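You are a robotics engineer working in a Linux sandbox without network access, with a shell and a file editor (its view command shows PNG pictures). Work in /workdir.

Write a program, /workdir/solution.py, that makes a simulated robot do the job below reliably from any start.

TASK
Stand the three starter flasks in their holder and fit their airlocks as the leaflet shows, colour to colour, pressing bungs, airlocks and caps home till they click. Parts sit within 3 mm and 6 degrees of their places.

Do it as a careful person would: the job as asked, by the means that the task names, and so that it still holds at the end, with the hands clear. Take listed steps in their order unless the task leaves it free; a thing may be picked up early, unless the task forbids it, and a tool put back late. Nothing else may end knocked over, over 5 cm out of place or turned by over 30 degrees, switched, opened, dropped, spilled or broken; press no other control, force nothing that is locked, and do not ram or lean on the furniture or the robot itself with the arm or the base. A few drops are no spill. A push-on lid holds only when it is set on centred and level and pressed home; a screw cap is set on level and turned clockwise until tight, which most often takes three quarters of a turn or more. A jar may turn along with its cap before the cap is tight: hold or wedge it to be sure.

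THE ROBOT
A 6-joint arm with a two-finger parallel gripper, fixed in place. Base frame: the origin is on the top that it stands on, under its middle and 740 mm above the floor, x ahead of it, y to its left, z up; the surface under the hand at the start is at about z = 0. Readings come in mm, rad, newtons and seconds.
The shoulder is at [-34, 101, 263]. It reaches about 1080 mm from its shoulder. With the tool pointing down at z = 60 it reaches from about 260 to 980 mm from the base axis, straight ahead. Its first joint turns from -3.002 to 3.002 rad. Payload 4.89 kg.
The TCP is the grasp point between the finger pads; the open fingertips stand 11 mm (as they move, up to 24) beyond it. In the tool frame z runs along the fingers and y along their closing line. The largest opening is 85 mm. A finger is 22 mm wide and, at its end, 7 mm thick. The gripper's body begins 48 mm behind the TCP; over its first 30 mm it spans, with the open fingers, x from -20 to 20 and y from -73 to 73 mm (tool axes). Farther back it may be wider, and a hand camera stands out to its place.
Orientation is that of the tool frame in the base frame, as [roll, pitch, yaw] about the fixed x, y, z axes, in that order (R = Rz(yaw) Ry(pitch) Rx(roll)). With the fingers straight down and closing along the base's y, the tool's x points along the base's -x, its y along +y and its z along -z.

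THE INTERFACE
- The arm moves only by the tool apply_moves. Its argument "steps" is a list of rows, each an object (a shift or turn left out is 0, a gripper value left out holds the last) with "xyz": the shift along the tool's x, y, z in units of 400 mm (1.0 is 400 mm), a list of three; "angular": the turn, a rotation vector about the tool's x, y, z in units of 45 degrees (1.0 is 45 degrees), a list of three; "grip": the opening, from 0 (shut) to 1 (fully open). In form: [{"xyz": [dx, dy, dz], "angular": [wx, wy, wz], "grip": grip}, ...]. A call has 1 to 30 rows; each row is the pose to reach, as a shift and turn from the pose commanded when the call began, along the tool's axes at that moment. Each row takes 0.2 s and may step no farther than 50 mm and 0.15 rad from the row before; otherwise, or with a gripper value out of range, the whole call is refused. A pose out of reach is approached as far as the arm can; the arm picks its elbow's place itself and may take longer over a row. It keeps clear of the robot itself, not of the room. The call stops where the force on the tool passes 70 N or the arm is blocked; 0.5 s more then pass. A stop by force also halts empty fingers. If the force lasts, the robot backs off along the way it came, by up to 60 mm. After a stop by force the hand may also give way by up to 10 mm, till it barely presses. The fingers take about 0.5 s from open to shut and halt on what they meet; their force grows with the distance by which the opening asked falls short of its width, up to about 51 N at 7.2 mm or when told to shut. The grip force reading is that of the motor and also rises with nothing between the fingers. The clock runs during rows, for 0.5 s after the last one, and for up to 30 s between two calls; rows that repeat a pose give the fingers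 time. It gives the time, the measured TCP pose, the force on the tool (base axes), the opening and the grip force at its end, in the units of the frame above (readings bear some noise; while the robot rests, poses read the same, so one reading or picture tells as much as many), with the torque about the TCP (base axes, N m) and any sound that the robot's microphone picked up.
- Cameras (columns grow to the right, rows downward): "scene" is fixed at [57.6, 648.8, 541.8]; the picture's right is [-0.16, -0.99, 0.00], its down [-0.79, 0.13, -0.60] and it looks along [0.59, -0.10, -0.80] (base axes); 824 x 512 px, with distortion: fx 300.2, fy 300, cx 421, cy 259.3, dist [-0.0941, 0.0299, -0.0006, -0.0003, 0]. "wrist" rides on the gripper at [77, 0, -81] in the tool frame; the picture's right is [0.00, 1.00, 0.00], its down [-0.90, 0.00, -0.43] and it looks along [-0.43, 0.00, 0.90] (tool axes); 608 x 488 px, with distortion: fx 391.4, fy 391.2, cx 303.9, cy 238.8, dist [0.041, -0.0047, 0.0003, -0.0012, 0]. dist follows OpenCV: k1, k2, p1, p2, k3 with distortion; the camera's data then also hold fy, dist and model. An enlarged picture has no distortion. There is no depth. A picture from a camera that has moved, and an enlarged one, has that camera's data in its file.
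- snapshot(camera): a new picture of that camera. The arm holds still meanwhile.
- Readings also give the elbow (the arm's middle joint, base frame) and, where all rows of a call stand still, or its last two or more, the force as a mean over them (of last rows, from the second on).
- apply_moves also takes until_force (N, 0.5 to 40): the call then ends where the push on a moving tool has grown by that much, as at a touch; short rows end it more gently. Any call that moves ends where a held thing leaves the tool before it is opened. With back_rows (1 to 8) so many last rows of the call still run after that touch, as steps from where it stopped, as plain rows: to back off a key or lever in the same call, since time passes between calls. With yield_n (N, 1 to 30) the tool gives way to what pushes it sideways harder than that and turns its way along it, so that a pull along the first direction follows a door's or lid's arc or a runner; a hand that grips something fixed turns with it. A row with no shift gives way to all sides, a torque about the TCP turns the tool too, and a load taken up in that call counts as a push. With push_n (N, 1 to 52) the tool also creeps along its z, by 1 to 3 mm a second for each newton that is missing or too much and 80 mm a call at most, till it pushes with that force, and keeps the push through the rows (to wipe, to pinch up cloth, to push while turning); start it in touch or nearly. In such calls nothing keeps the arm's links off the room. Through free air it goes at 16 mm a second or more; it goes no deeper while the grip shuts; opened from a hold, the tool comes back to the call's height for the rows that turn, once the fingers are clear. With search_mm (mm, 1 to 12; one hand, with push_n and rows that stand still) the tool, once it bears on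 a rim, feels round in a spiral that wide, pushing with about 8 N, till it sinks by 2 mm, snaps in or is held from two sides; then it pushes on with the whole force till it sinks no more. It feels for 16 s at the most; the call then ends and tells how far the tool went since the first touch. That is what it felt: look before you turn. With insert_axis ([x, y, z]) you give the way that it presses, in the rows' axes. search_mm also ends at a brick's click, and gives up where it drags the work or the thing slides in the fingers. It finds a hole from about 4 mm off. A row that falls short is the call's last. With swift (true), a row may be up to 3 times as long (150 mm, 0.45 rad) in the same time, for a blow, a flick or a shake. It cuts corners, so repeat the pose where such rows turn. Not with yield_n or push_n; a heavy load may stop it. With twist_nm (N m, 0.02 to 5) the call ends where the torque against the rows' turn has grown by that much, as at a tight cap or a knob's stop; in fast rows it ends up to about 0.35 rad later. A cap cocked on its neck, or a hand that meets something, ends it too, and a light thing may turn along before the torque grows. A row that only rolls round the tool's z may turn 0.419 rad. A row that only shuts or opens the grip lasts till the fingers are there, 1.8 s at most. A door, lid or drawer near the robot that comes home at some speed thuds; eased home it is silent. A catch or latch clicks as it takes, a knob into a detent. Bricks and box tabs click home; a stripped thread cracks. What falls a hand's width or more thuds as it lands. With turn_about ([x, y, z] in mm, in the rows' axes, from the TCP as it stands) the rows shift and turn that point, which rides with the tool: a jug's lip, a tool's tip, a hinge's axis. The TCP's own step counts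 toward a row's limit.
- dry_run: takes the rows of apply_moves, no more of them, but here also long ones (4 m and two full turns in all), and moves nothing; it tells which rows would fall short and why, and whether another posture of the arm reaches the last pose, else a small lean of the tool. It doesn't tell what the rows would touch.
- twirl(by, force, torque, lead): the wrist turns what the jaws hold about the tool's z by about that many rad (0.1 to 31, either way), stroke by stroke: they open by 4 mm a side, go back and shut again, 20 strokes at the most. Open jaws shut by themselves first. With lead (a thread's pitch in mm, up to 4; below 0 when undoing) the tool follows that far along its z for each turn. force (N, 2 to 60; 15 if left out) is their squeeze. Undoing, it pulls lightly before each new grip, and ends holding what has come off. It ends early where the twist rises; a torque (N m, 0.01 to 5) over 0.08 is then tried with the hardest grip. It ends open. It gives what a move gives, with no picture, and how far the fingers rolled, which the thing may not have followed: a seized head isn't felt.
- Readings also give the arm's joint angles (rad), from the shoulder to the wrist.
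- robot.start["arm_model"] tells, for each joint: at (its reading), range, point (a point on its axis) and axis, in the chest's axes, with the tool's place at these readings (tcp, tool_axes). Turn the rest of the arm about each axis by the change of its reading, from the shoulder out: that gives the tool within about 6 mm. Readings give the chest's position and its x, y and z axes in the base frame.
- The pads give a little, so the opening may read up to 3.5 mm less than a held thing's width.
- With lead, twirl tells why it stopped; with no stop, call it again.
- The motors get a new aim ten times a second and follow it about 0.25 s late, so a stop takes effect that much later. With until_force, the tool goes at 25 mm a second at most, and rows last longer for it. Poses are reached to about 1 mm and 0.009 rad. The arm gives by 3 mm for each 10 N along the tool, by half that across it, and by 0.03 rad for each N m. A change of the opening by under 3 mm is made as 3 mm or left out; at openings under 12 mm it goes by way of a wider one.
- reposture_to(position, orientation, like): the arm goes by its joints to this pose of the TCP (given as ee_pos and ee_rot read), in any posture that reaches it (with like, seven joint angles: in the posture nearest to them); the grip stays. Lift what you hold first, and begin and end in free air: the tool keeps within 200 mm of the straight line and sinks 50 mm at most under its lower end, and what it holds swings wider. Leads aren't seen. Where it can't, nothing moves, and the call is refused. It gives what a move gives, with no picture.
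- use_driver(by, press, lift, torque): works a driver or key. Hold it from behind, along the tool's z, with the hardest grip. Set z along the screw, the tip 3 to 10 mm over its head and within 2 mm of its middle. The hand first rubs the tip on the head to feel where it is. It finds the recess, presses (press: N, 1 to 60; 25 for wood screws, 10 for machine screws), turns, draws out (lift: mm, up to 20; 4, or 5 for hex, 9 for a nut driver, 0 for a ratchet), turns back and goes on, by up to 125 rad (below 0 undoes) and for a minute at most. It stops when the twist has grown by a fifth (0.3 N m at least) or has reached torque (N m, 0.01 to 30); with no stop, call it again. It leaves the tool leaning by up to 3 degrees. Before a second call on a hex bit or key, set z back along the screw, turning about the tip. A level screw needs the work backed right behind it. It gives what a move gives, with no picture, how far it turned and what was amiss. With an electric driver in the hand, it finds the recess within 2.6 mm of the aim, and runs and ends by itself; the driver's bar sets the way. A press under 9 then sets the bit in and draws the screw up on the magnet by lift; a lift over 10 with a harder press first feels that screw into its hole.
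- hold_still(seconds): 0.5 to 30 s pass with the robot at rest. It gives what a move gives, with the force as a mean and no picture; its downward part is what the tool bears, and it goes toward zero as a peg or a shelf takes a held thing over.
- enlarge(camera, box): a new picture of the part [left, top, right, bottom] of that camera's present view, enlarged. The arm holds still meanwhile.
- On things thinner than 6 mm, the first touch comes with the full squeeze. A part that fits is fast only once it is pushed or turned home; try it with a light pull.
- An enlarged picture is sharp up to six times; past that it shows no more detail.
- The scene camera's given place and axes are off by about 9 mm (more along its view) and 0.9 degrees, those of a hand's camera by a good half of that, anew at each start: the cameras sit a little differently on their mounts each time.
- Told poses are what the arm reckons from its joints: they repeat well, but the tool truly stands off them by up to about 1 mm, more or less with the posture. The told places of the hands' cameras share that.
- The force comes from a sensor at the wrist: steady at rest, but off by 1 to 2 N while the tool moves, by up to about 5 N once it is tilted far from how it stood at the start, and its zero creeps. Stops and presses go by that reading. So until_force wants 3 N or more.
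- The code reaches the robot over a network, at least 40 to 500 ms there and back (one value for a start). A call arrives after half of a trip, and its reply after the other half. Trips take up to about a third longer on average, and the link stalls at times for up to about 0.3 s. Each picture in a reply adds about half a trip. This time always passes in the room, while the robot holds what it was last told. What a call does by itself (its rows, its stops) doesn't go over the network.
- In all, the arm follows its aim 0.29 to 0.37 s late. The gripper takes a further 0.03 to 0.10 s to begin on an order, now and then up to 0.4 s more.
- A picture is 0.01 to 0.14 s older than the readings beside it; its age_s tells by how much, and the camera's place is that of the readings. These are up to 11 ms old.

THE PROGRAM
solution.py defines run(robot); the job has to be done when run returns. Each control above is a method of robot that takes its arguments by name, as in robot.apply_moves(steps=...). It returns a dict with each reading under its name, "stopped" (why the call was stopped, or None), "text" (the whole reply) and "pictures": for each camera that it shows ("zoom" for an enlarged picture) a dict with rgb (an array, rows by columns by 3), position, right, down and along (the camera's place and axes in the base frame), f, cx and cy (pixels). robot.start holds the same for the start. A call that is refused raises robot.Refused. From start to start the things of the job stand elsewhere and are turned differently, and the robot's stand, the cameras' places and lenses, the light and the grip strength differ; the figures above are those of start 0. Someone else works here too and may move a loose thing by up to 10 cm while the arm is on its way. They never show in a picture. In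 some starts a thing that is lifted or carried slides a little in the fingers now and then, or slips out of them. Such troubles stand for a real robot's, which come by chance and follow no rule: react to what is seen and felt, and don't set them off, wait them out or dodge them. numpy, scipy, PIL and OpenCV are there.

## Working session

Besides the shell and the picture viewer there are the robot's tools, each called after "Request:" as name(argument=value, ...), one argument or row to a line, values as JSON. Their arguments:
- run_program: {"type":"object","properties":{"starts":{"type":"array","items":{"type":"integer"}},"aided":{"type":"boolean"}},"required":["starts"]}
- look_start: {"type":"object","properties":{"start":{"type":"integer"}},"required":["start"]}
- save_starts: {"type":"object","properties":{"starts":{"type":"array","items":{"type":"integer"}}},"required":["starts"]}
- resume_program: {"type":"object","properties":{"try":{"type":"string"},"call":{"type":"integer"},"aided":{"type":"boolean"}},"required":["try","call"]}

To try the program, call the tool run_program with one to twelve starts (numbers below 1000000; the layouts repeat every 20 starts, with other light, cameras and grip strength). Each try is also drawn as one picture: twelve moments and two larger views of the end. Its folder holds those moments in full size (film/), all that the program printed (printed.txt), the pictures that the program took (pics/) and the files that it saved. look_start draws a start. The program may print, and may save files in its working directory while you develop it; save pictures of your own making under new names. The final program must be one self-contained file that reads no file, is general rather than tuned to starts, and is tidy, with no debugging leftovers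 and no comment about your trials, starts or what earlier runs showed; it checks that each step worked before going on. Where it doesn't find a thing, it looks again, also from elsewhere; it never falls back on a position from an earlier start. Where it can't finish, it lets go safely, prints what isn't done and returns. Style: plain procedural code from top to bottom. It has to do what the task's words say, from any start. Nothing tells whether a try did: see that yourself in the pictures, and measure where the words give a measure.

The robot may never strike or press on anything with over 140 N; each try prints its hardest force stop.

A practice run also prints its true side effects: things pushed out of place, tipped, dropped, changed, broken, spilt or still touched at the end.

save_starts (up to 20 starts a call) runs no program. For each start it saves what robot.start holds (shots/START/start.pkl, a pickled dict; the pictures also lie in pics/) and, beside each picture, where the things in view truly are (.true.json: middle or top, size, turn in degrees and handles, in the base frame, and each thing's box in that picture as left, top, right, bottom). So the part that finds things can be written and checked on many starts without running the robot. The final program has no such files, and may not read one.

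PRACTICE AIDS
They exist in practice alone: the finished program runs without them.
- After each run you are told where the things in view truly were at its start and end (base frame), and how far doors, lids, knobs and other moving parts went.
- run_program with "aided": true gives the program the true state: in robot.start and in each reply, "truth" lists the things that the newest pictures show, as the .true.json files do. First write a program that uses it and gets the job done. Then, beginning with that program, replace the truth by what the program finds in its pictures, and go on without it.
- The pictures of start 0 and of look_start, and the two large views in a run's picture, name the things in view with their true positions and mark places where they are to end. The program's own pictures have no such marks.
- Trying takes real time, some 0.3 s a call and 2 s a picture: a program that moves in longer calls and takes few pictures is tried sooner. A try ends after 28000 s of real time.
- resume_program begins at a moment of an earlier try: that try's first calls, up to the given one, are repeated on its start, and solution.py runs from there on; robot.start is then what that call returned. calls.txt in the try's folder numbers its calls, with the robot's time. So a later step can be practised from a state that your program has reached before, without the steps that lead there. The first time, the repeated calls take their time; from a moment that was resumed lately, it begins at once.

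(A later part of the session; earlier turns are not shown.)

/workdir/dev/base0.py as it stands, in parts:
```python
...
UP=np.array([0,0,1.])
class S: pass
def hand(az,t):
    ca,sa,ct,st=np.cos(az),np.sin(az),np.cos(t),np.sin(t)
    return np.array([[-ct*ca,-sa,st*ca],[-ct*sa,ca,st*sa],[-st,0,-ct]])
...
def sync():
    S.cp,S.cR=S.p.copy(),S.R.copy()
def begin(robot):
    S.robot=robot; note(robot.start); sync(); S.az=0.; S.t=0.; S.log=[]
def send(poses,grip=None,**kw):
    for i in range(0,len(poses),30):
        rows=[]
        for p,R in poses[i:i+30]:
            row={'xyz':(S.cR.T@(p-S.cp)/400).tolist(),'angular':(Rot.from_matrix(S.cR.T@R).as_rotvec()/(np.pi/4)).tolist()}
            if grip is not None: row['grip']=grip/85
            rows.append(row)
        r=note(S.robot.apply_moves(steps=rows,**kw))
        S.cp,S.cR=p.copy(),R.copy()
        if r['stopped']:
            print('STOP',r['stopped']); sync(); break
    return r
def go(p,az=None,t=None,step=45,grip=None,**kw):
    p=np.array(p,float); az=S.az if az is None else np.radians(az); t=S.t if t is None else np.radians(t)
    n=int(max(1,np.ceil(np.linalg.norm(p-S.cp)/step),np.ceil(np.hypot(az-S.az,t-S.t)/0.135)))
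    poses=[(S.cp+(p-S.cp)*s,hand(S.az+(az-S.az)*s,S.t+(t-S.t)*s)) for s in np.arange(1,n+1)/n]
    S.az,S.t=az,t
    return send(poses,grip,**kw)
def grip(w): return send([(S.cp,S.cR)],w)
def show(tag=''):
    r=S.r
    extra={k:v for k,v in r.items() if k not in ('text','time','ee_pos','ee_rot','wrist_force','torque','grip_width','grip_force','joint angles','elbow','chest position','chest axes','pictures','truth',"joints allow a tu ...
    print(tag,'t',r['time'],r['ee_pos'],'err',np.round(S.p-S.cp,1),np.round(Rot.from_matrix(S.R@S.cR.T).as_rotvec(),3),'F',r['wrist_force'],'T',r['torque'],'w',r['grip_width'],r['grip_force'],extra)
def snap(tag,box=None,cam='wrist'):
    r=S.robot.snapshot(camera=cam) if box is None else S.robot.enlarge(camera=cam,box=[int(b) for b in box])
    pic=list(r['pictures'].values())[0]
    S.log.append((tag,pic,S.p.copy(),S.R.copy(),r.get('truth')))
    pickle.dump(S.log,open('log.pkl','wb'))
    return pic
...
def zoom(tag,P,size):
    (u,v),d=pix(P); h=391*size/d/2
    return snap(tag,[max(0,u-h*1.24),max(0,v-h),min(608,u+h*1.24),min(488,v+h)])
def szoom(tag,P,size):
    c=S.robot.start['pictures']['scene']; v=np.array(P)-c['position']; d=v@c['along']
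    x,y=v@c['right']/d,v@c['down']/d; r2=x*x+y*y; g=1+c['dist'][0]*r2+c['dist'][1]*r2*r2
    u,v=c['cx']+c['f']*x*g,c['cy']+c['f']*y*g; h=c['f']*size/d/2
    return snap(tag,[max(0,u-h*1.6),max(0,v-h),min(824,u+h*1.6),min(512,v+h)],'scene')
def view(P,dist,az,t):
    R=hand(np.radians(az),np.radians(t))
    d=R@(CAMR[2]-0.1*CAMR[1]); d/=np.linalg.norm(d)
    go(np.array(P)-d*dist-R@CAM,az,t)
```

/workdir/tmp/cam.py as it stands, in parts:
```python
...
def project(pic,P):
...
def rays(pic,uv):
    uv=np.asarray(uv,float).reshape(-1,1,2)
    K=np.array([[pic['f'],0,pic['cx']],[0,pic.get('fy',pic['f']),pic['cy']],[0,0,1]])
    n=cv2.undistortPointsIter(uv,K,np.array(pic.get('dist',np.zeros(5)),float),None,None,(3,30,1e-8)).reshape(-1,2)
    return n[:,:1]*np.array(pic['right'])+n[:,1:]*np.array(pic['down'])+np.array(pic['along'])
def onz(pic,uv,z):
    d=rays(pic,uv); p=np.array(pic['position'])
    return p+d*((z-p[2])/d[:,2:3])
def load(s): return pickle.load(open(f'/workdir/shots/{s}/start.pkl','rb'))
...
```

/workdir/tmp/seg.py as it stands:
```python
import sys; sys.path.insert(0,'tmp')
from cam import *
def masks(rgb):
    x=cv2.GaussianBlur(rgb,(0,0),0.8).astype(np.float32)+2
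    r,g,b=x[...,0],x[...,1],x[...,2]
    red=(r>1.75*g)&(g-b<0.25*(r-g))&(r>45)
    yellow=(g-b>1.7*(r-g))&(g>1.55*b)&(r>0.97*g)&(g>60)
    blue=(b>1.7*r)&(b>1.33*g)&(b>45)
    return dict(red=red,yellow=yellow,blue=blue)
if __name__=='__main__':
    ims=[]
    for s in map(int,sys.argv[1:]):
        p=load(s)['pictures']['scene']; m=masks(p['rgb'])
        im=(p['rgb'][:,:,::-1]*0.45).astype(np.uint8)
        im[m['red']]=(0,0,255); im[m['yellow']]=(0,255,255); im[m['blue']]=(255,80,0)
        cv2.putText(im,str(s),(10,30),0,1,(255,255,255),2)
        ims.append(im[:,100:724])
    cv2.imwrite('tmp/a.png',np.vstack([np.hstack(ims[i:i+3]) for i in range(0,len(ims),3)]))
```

View /workdir/tmp/a.png

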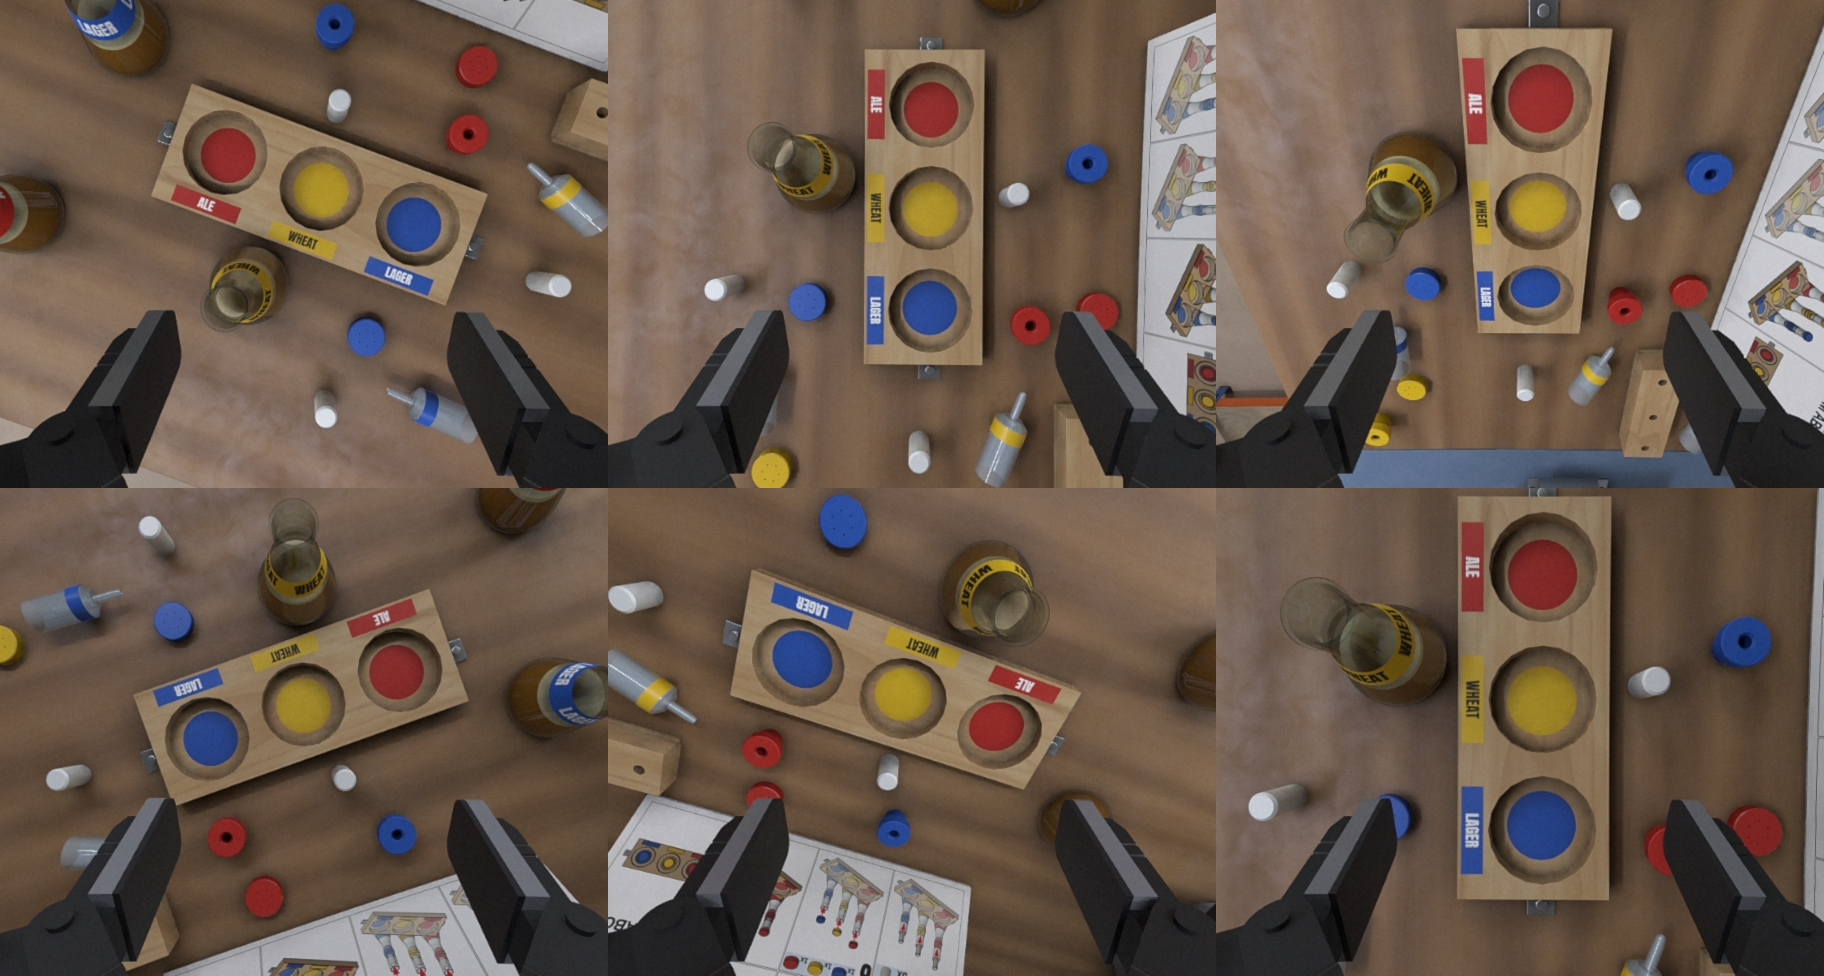

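View /workdir/tmp/b.png

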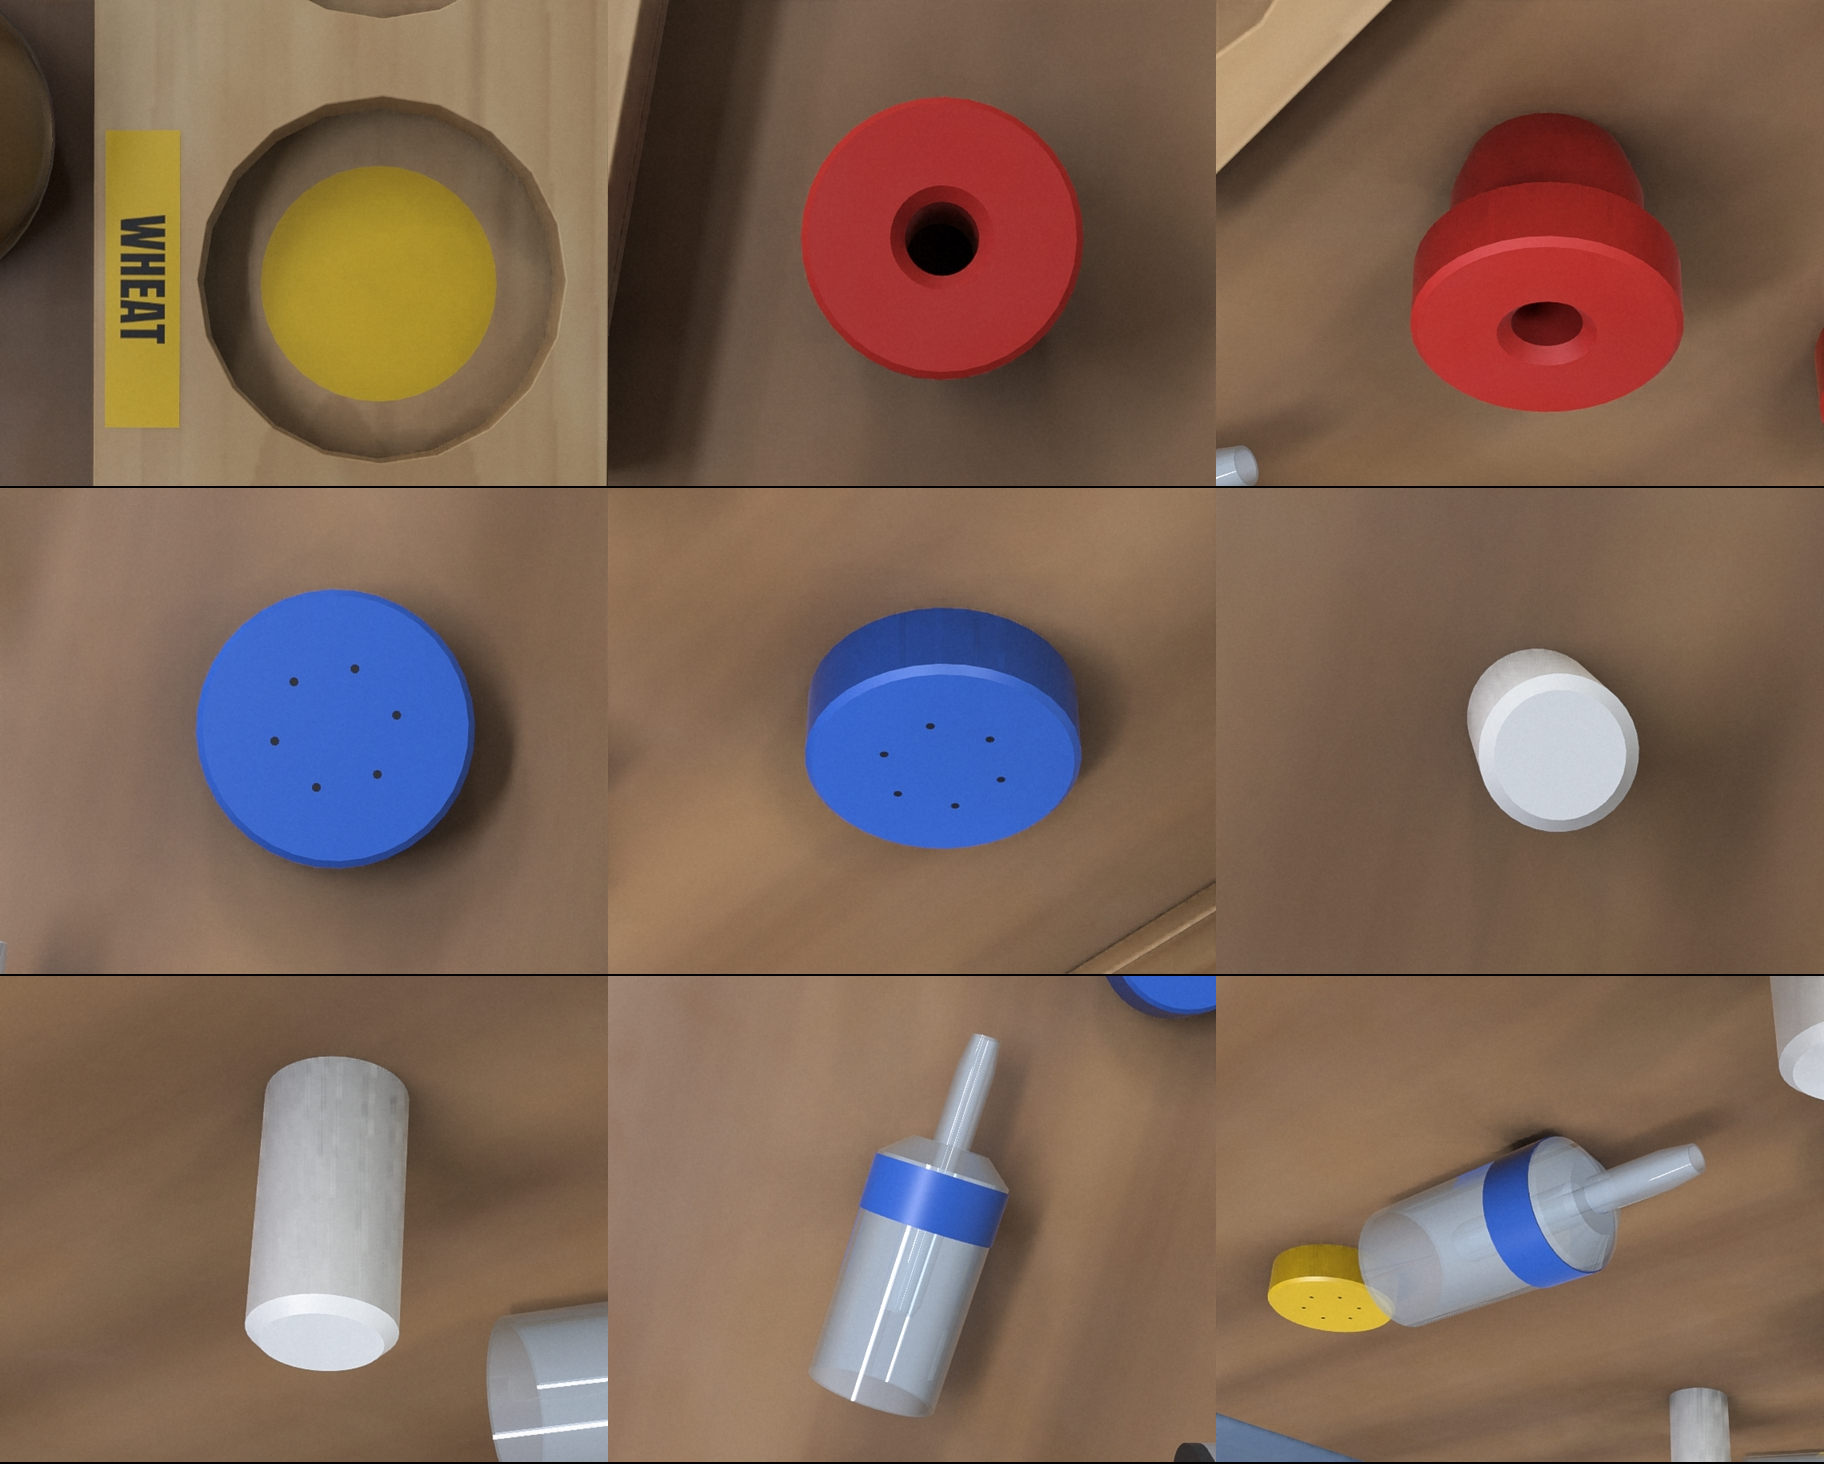

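```bash
cd /workdir && cat > tmp/ba.py <<'EOF'
import sys; sys.path.insert(0,'tmp')
from cam import *
from seg import masks
from scipy.optimize import least_squares
from scipy.spatial.transform import Rotation as Rot
np.set_printoptions(precision=2,suppress=True,linewidth=200)
L=pickle.load(open(sys.argv[1] if len(sys.argv)>1 else 'runs/007_start8/log.pkl','rb'))
def fix(pic,c):
    A=np.array([pic['right'],pic['down'],pic['along']]); u,_,vt=np.linalg.svd(A); A=u@vt
    q=dict(pic); q['position']=pic['position']+c[:3]@A
    q['right'],q['down'],q['along']=Rot.from_rotvec(c[3:6]).as_matrix().T@A
    return q
obs=[]
for j,(t,p,_,_,_) in enumerate(L[:7]):
    m=masks(p['rgb'])
    for i,c in enumerate(('red','yellow','blue')):
        n,lab,st,ce=cv2.connectedComponentsWithStats(m[c].astype(np.uint8))
        P=onz(p,ce,8)
        k=[k for k in range(1,n) if np.linalg.norm(P[k,:2]-[255,545+105*(i-1)])<30 and st[k,4]>500]
        if not k: continue
        cs=cv2.findContours((lab==k[0]).astype(np.uint8),cv2.RETR_EXTERNAL,cv2.CHAIN_APPROX_NONE)[0][0][:,0].astype(float)
        # subpixel
        x=p['rgb'].astype(np.float32); ctr=cs.mean(0); d=cs-ctr; d/=np.linalg.norm(d,axis=1)[:,None]
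        s=np.arange(-4,4.01,.25); g=(cs[:,None]+d[:,None]*s[None,:,None]).astype(np.float32)
        v=cv2.remap(x,g[...,0],g[...,1],cv2.INTER_LINEAR)
        a,b=v[:,:4].mean(1),v[:,-4:].mean(1); w=((v-b[:,None])*(a-b)[:,None]).sum(2)/((a-b)**2).sum(1)[:,None]
        off=-4+np.trapezoid(w,s,axis=1)
        obs.append((j,i,(cs+d*off[:,None])[::max(1,len(cs)//60)]))
def res(x,per=False):
    out=[]
    for j,i,uv in obs:
        P=onz(fix(L[j][1],x[:6]),uv,x[9])
        c=x[6:8]+x[10]*(i-1)*np.array([np.cos(x[8]),np.sin(x[8])])
        r=np.linalg.norm(P[:,:2]-c,axis=1)-x[11]
        if per: print(j,i,P[:,:2].mean(0)-c,r.mean().round(2),r.std().round(2))
        out.append(r)
    return np.concatenate(out)
x=least_squares(res,np.r_[np.zeros(6),255,545,1.57,8,105,30],loss='soft_l1',f_scale=.3,x_scale='jac').x
print(x[:3],np.degrees(x[3:6]),x[6:]); res(x,True)
np.save('tmp/cal8.npy',x[:6])
# triangulate corners / labels
ims=[]
for j in (1,5):
    p=fix(L[j][1],x[:6]); e=np.array([np.cos(x[8]),np.sin(x[8]),0]); f=np.array([-e[1],e[0],0])
    for z in (22,):
        g=np.stack(np.meshgrid(np.arange(-200,200,.25),np.arange(80,-90,-.25)),-1)
        P=np.r_[x[6:8],z]+g[...,:1]*e+g[...,1:]*f
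        uv=project(p,P.reshape(-1,3)).reshape(*g.shape).astype(np.float32)
        im=cv2.remap(p['rgb'][:,:,::-1],uv[...,0],uv[...,1],cv2.INTER_CUBIC)
        for k in range(-200,200,10): cv2.line(im,((k+200)*4,0),((k+200)*4,680 if k%50==0 else 20),(0,255,0),1)
        for k in range(-90,80,10): cv2.line(im,(0,(80-k)*4),(1600 if k%50==0 else 20,(80-k)*4),(0,255,0),1)
        ims.append(im)
cv2.imwrite('tmp/a.png',np.vstack(ims))
def tri(lst):
    A=np.zeros((3,3));b=np.zeros(3)
    for j,uv in lst:
        p=fix(L[j][1],x[:6]); d=rays(p,[uv])[0]; d/=np.linalg.norm(d); M=np.eye(3)-np.outer(d,d); A+=M;b+=M@p['position']
    return np.linalg.solve(A,b)
print(tri([(1,(865-608,49)),(2,(1457-1216,29)),(3,(430,590-488)),(4,(1081-608,691-488))]))
print(tri([(1,(983-608,365)),(2,(1580-1216,333)),(4,(731-608,694-488)),(0,(487,193))]))
EOF
python3 tmp/ba.py
```

```text
[-3.47 -0.23 -3.47] [-0.07  0.03 -0.21] [243.12 539.65   1.57   4.58 107.11  29.5 ]
0 0 [-0.29 -0.22] -0.18 0.18
0 1 [ 0.02 -0.09] 0.47 0.42
0 2 [0.03 0.16] -0.14 0.11
1 0 [-0.17 -0.3 ] -0.12 0.22
1 1 [ 0.18 -0.11] 0.57 0.46
1 2 [-0.2   0.18] -0.17 0.16
2 0 [-0.   -0.75] -0.07 0.16
2 1 [ 0.38 -0.53] 0.53 0.49
2 2 [-0.05 -0.46] -0.23 0.2
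3 0 [0.11 0.08] -0.13 0.21
3 1 [ 0.23 -0.01] 0.49 0.45
3 2 [0.07 0.01] -0.22 0.12
4 0 [0.57 0.33] -0.2 0.24
4 1 [0.78 0.13] 0.51 0.53
4 2 [0.67 0.32] -0.18 0.1
5 0 [ 0.02 -0.15] -0.11 0.13
5 1 [ 0.49 -0.08] 0.33 0.35
5 2 [-0.01 -0.33] -0.11 0.17
6 1 [-0.22 -0.07] 0.12 0.18
[311.62 375.63  18.42]
[187.96 703.68  18.35]
```

View /workdir/tmp/a.png

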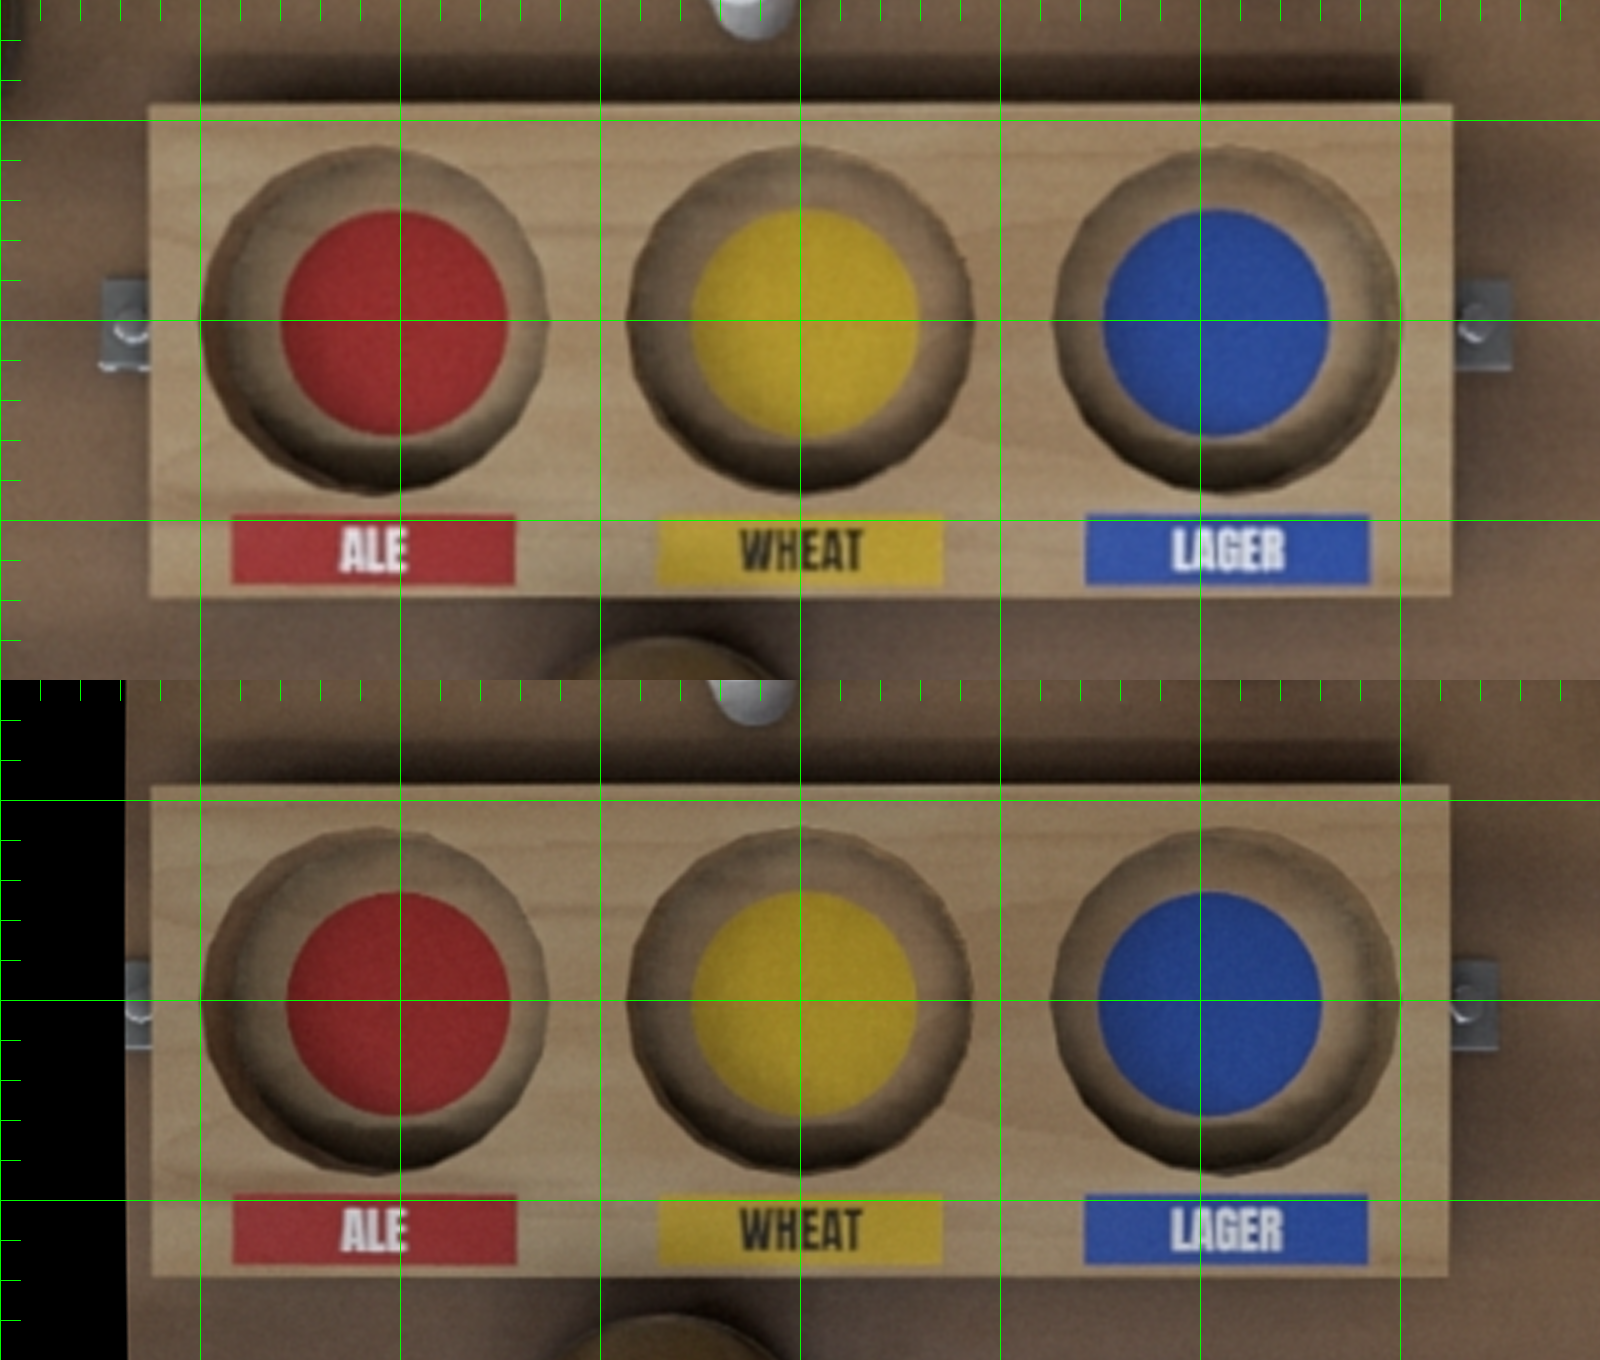

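```bash
cd /workdir && sed -i 's/P=onz(fix(L\[j\]\[1\],x\[:6\]),uv,x\[9\])/P=onz(fix(L[j][1],x[:6]),uv,6.2)/; s/precision=2/precision=4/' tmp/ba.py && python3 tmp/ba.py | sed -n '1p;21,22p' && cat > tmp/prof.py <<'EOF'
import sys; sys.path.insert(0,'tmp')
from cam import *
from scipy.spatial.transform import Rotation as Rot
np.set_printoptions(precision=2,suppress=True,linewidth=200)
L=pickle.load(open('runs/007_start8/log.pkl','rb')); cal=np.load('tmp/cal8.npy')
def fix(pic,c=cal):
    A=np.array([pic['right'],pic['down'],pic['along']]); u,_,vt=np.linalg.svd(A); A=u@vt
    q=dict(pic); q['position']=pic['position']+c[:3]@A
    q['right'],q['down'],q['along']=Rot.from_rotvec(c[3:6]).as_matrix().T@A
    return q
def tri(lst):
    A=np.zeros((3,3));b=np.zeros(3)
    for j,uv in lst:
        p=fix(L[j][1]); d=rays(p,[uv])[0]; d/=np.linalg.norm(d); M=np.eye(3)-np.outer(d,d); A+=M;b+=M@p['position']
    return np.linalg.solve(A,b)
def draw(j,o,a,rings,sc=1.5):
    p=fix(L[j][1]); im=cv2.resize(p['rgb'][:,:,::-1],None,fx=sc,fy=sc,interpolation=cv2.INTER_CUBIC)
    a=np.array(a,float);a/=np.linalg.norm(a); e=np.cross(a,[.3,.5,.1]);e/=np.linalg.norm(e); f=np.cross(a,e); t=np.linspace(0,2*np.pi,70)[:,None]
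    for r,h in rings:
        for u in project(p,o+a*h+r*(np.cos(t)*e+np.sin(t)*f)): cv2.circle(im,tuple((((u+.5)*sc-.5)*16).round().astype(int)),16,(0,255,0),-1,cv2.LINE_AA,4)
    out=np.zeros((732,912,3),np.uint8); out[:im.shape[0],:im.shape[1]]=im
    return out
if __name__=='__main__':
    bung=tri([(7,(941-608,237)),(8,(1547-1216,333))]); print(bung)
    cap=tri([(9,(335.5,728-488)),(10,(943.5-608,765-488))]); print(cap)
    bell=tri([(11,(1560-1216,755-488)),(12,(325,1342-976))]); print(bell)
    tip=tri([(13,(985-608,1037-976)),(14,(1696-1216,1157-976))]); top=tri([(13,(872-608,1393-976)),(14,(1385-1216,1272-976))]); print(tip,top,np.linalg.norm(tip-top))
    a=top-tip
    ims=[draw(8,bung-[0,0,32],[0,0,1],[(19.5,31),(18.5,32),(19.5,20),(7,32),(5,30),(12,0),(14.5,10),(14.5,20)]),
    draw(12,bell-[0,0,42],[0,0,1],[(10.75,0),(10.75,40),(8.75,42)]),
    draw(13,tip,a,[(3.5,0),(4.75,10),(4.75,30),(11,30),(17,36),(17,37),(17,50),(17,94),(4.5,70)]),
    draw(14,tip,a,[(3.5,0),(4.75,10),(4.75,30),(11,30),(17,36),(17,37),(17,50),(17,94),(4.5,70)])]
    cv2.imwrite('tmp/a.png',np.vstack([np.hstack(ims[:2]),np.hstack(ims[2:])]))
    fl=[(42.5,5),(40,0),(18.5,140),(17.5,105),(30,62),(25,80)]
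    cv2.imwrite('tmp/b.png',np.hstack([draw(15,np.array([380,250,0]),[0,0,1],fl),draw(16,np.array([367,503,0]),[0,0,1],fl)]))
EOF
python3 tmp/prof.py
```

```text
[-3.9499 -0.4009 -3.8524] [-0.1095  0.0631 -0.0152] [ 243.3546  539.7595    1.5654 -180.8009  106.7856   29.429 ]
[311.1477 375.4561  18.6513]
[188.6054 703.9661  18.7823]
[139.98 661.64  30.25]
[375.6  642.12  10.  ]
[254.22 795.84  40.18]
[420.31 681.22  15.75] [426.9  775.78  17.77] 94.8020982064214
```

View /workdir/tmp/a.png

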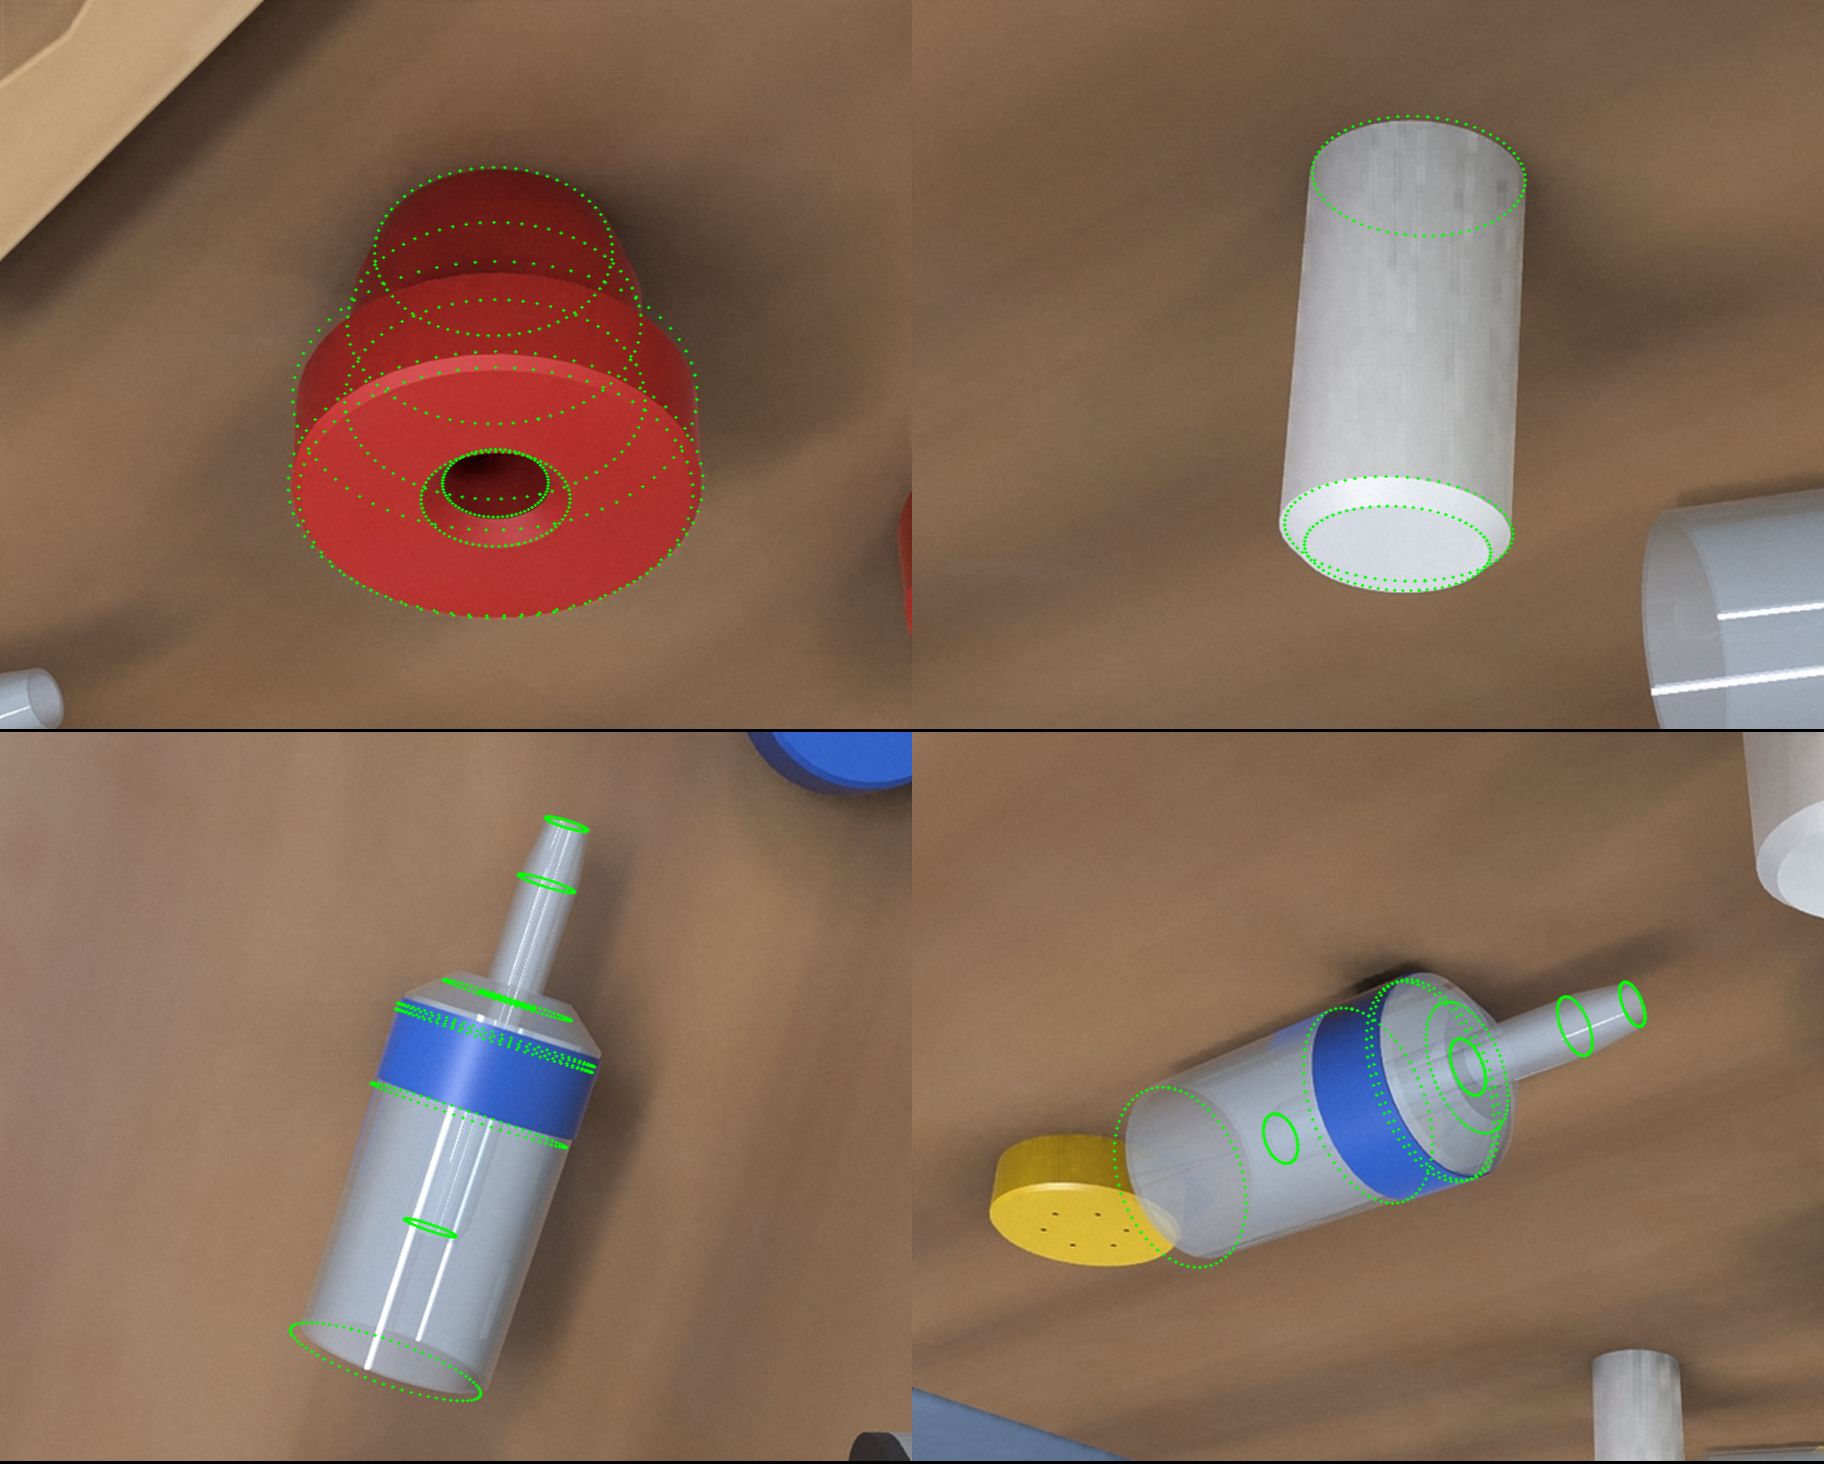

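View /workdir/tmp/b.png

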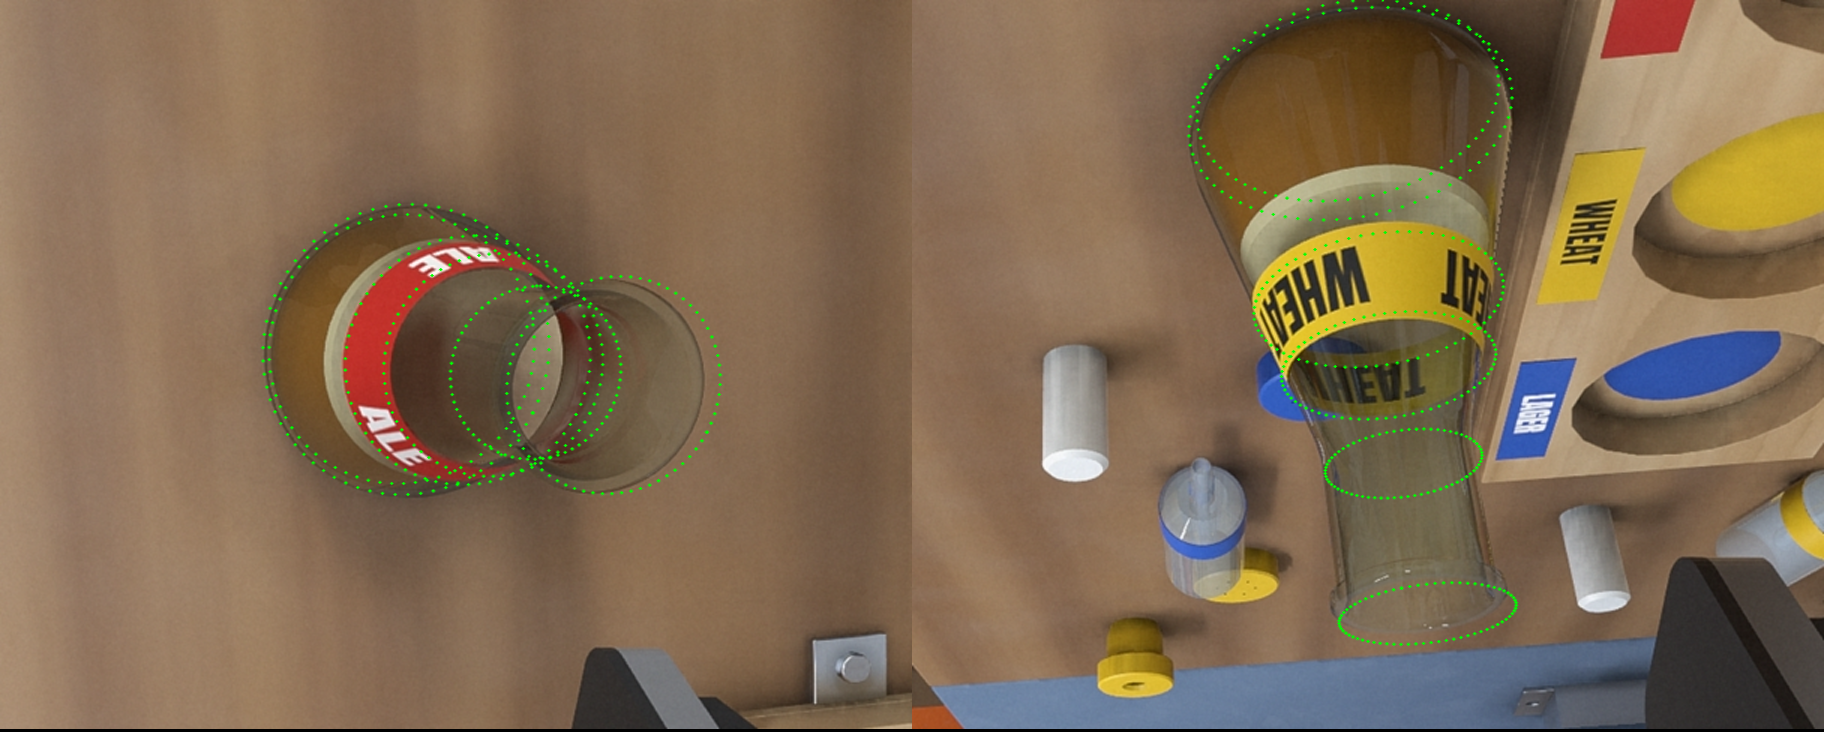

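```bash
cd /workdir && python3 - <<'EOF'
s=open('dev/base0.py').read()
s=s.replace("""        if r['stopped']:
            print('STOP',r['stopped']); sync(); break""","""        if r['stopped'] or 'out of reach' in r['text']:
            sync(); break""")
s=s.replace("'chest axes','pictures'","'chest axes','stops so far','pictures'").replace("and v is not None}","and v is not None and not k.startswith('stopped in')}")
open('dev/base0.py','w').write(s)
EOF
cat > dev/e2.py <<'EOF'
def tr(name):
    t=S.log[-1][4] or []
    print('   truth',[(x['name'],x['centre'],x['tilt']) for x in t if name in x['name']])
def run(robot):
    begin(robot)
    B=np.array([243.9,646.5,0])
    go(S.p+[0,0,60]); go([162,291,230],60,0,grip=60); go([162,291,126]); grip(0); show('flask grasp')
    go([162,291,200]); robot.hold_still(seconds=0.6); show('lifted'); snap('held flask'); tr('blue taped')
    go([162,291,290]); go([200,500,290],75); go(B+[0,0,160],90); show(); snap('over pocket')
    go(B+[0,0,120],step=5,until_force=6); show('flask down')
    grip(60); go(B+[0,0,200]); sync(); show(); snap('flask placed'); tr('blue taped')
    go([83,494,230],90,0,grip=56); go([83,494,44.5]); grip(0); show('bung grasp')
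    go([83,494,230]); snap('held bung'); go(B+[0,0,205]); show(); snap('bung over'); tr('blue bung')
    go(B+[0,0,165],step=4,until_force=4); show('bung touch')
    for f in (10,20,30,45):
        send([(S.cp,S.cR)]*5,push_n=f); show('push %d'%f); sync()
    szoom('bung in',B+[0,0,150],120)
    grip(56); show(); sync(); go(B+[0,0,260]); sync(); snap('bung done'); tr('blue')
    tip=np.array([419.,681,17]); a=np.array([.07,.9975,0]); G=tip+66*a
    R=hand(np.radians(86),np.radians(-15)); P=G-R[:,2]*10.5
    go(P+[0,-20,200],86,0,grip=52); go(P-R[:,2]*90,86,-15); snap('air before'); go(P); show(); grip(0); show('air grasp')
    go(P+[0,0,90]); snap('held air'); tr('blue banded'); go([380,680,300],75,20)
    R=hand(np.radians(60),np.radians(75)); P=B-R[:,2]*10.5
    go(P+[0,0,300],60,75); go(P+[0,0,232]); show(); snap('air over'); tr('blue'); szoom('air over',B+[0,0,180],160)
    go(P+[0,0,185],step=4,until_force=4); show('air touch'); snap('touch')
    for f in (10,20,30,45):
        send([(S.cp,S.cR)]*5,push_n=f,insert_axis=(S.cR.T@-UP).tolist()); show('push %d'%f); sync()
    snap('air in'); tr('blue')
    grip(60); show(); sync(); go(S.p-R[:,2]*50); go(S.p+[0,0,110]); sync(); go([400,624,320],90,0); snap('air done'); tr('blue')
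    go([459,624,200],90,0,grip=40); go([459,624,57]); grip(0); show('bell grasp')
    go([459,624,290]); snap('held bell'); go(B+[0,0,290]); snap('bell over')
    go(B+[0,0,240],step=5,until_force=3); show('bell down'); snap('bell down')
    go(S.p+[0,0,1.5]); grip(34); show(); go(B+[0,0,290]); snap('bell done'); tr('bell')
    go([376,642,290],0,0,grip=58); go([376,642,24.5]); grip(0); show('cap grasp')
    go([376,642,270]); snap('held cap'); go(B+[0,0,262],60); snap('cap over')
    go(B+[0,0,228],step=4,until_force=4); show('cap touch')
    for f in (10,20,30,45):
        send([(S.cp,S.cR)]*5,push_n=f); show('push %d'%f); sync()
    grip(58); sync(); go(B+[0,0,330]); snap('cap done'); tr('blue')
    go([330,400,400],60,0)
    for az,t,d in ((60,45,330),(120,35,330)):
        view(B+[0,0,125],d,az,t); show(); zoom('side',B+[0,0,125],250)
    szoom('end',B+[0,0,120],260)
EOF
cat dev/base0.py dev/e2.py > solution.py
```

```text
(no output)
```

Request:
run_program(
  starts=[8],
  aided=true,
)

```text
start 8: the program crashed; ended at 10 s after 3 calls; force stops 0; side effects: pressed on wally- with the arm or base; picture: runs/008_start8/film.png
truly, at the start (base frame, mm): red taped flask middle [380.0, 250.0, 70.0], turned 128.0 degrees; white airlock bell middle [459.0, 624.0, 21.0], turned -138.0 degrees; yellow taped flask middle [367.0, 503.0, 70.0], turned -70.0 degrees; white airlock bell middle [254.0, 796.0, 21.0], turned -71.0 degrees; blue taped flask middle [162.0, 291.0, 70.0], turned 110.0 degrees; white airlock bell middle [156.0, 526.0, 21.0], turned -86.0 degrees; red bung middle [140.0, 661.0, 16.0], turned 129.0 degrees; red banded airlock middle [-9.0, 883.0, 17.0], turned 166.0 degrees; red dust cap middle [62.0, 650.0, 6.0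], turned 88.0 degrees; yellow bung middle [469.0, 899.0, 16.0], turned 46.0 degrees; yellow banded airlock middle [161.0, 779.0, 17.0], turned 161.0 degrees; yellow dust cap middle [413.0, 823.0, 6.0], turned -69.0 degrees; blue bung middle [83.0, 494.0, 16.0], turned -35.0 degrees; blue banded airlock middle [422.0, 728.0, 17.0], turned -93.0 degrees; blue dust cap middle [376.0, 642.0, 6.0], turned 82.0 degrees; airlock leaflet middle [-80.0, 572.0, 133.0], turned 89.0 degrees
truly, at the end (base frame, mm): red taped flask middle [380.0, 250.0, 70.0], turned 128.0 degrees; white airlock bell middle [459.0, 624.0, 21.0], turned -138.0 degrees; yellow taped flask middle [367.0, 503.0, 70.0], turned -70.0 degrees; white airlock bell middle [254.0, 796.0, 21.0], turned -71.0 degrees; blue taped flask middle [162.0, 291.0, 70.0], turned 110.0 degrees; white airlock bell middle [156.0, 526.0, 21.0], turned -86.0 degrees; red bung middle [140.0, 661.0, 16.0], turned 129.0 degrees; red banded airlock middle [-9.0, 883.0, 17.0], turned 166.0 degrees; red dust cap middle [62.0, 650.0, 6.0], turned 88.0 degrees; yellow bung middle [469.0, 899.0, 16.0], turned 46.0 degrees; yellow banded airlock middle [161.0, 779.0, 17.0], turned 161.0 degrees; yellow dust cap middle [413.0, 823.0, 6.0], turned -69.0 degrees; blue bung middle [83.0, 494.0, 16.0], turned -35.0 degrees; blue banded airlock middle [422.0, 728.0, 17.0], turned -93.0 degrees; blue dust cap middle [376.0, 642.0, 6.0], turned 82.0 degrees; airlock leaflet middle [-80.0, 572.0, 133.0], turned 89.0 degrees
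Traceback (most recent call last):
  File "solution.py", line 68, in run
    go(S.p+[0,0,60]); go([162,291,230],60,0,grip=60); go([162,291,126]); grip(0); show('flask grasp')
                                                      ~~^^^^^^^^^^^^^^^
  File "solution.py", line 34, in go
    return send(poses,grip,**kw)
  File "solution.py", line 24, in send
    r=note(S.robot.apply_moves(steps=rows,**kw))
           ~~~~~~~~~~~~~~~~~~~^^^^^^^^^^^^^^^^^
Refused: row 1 steps farther than a row can; nothing moved
```

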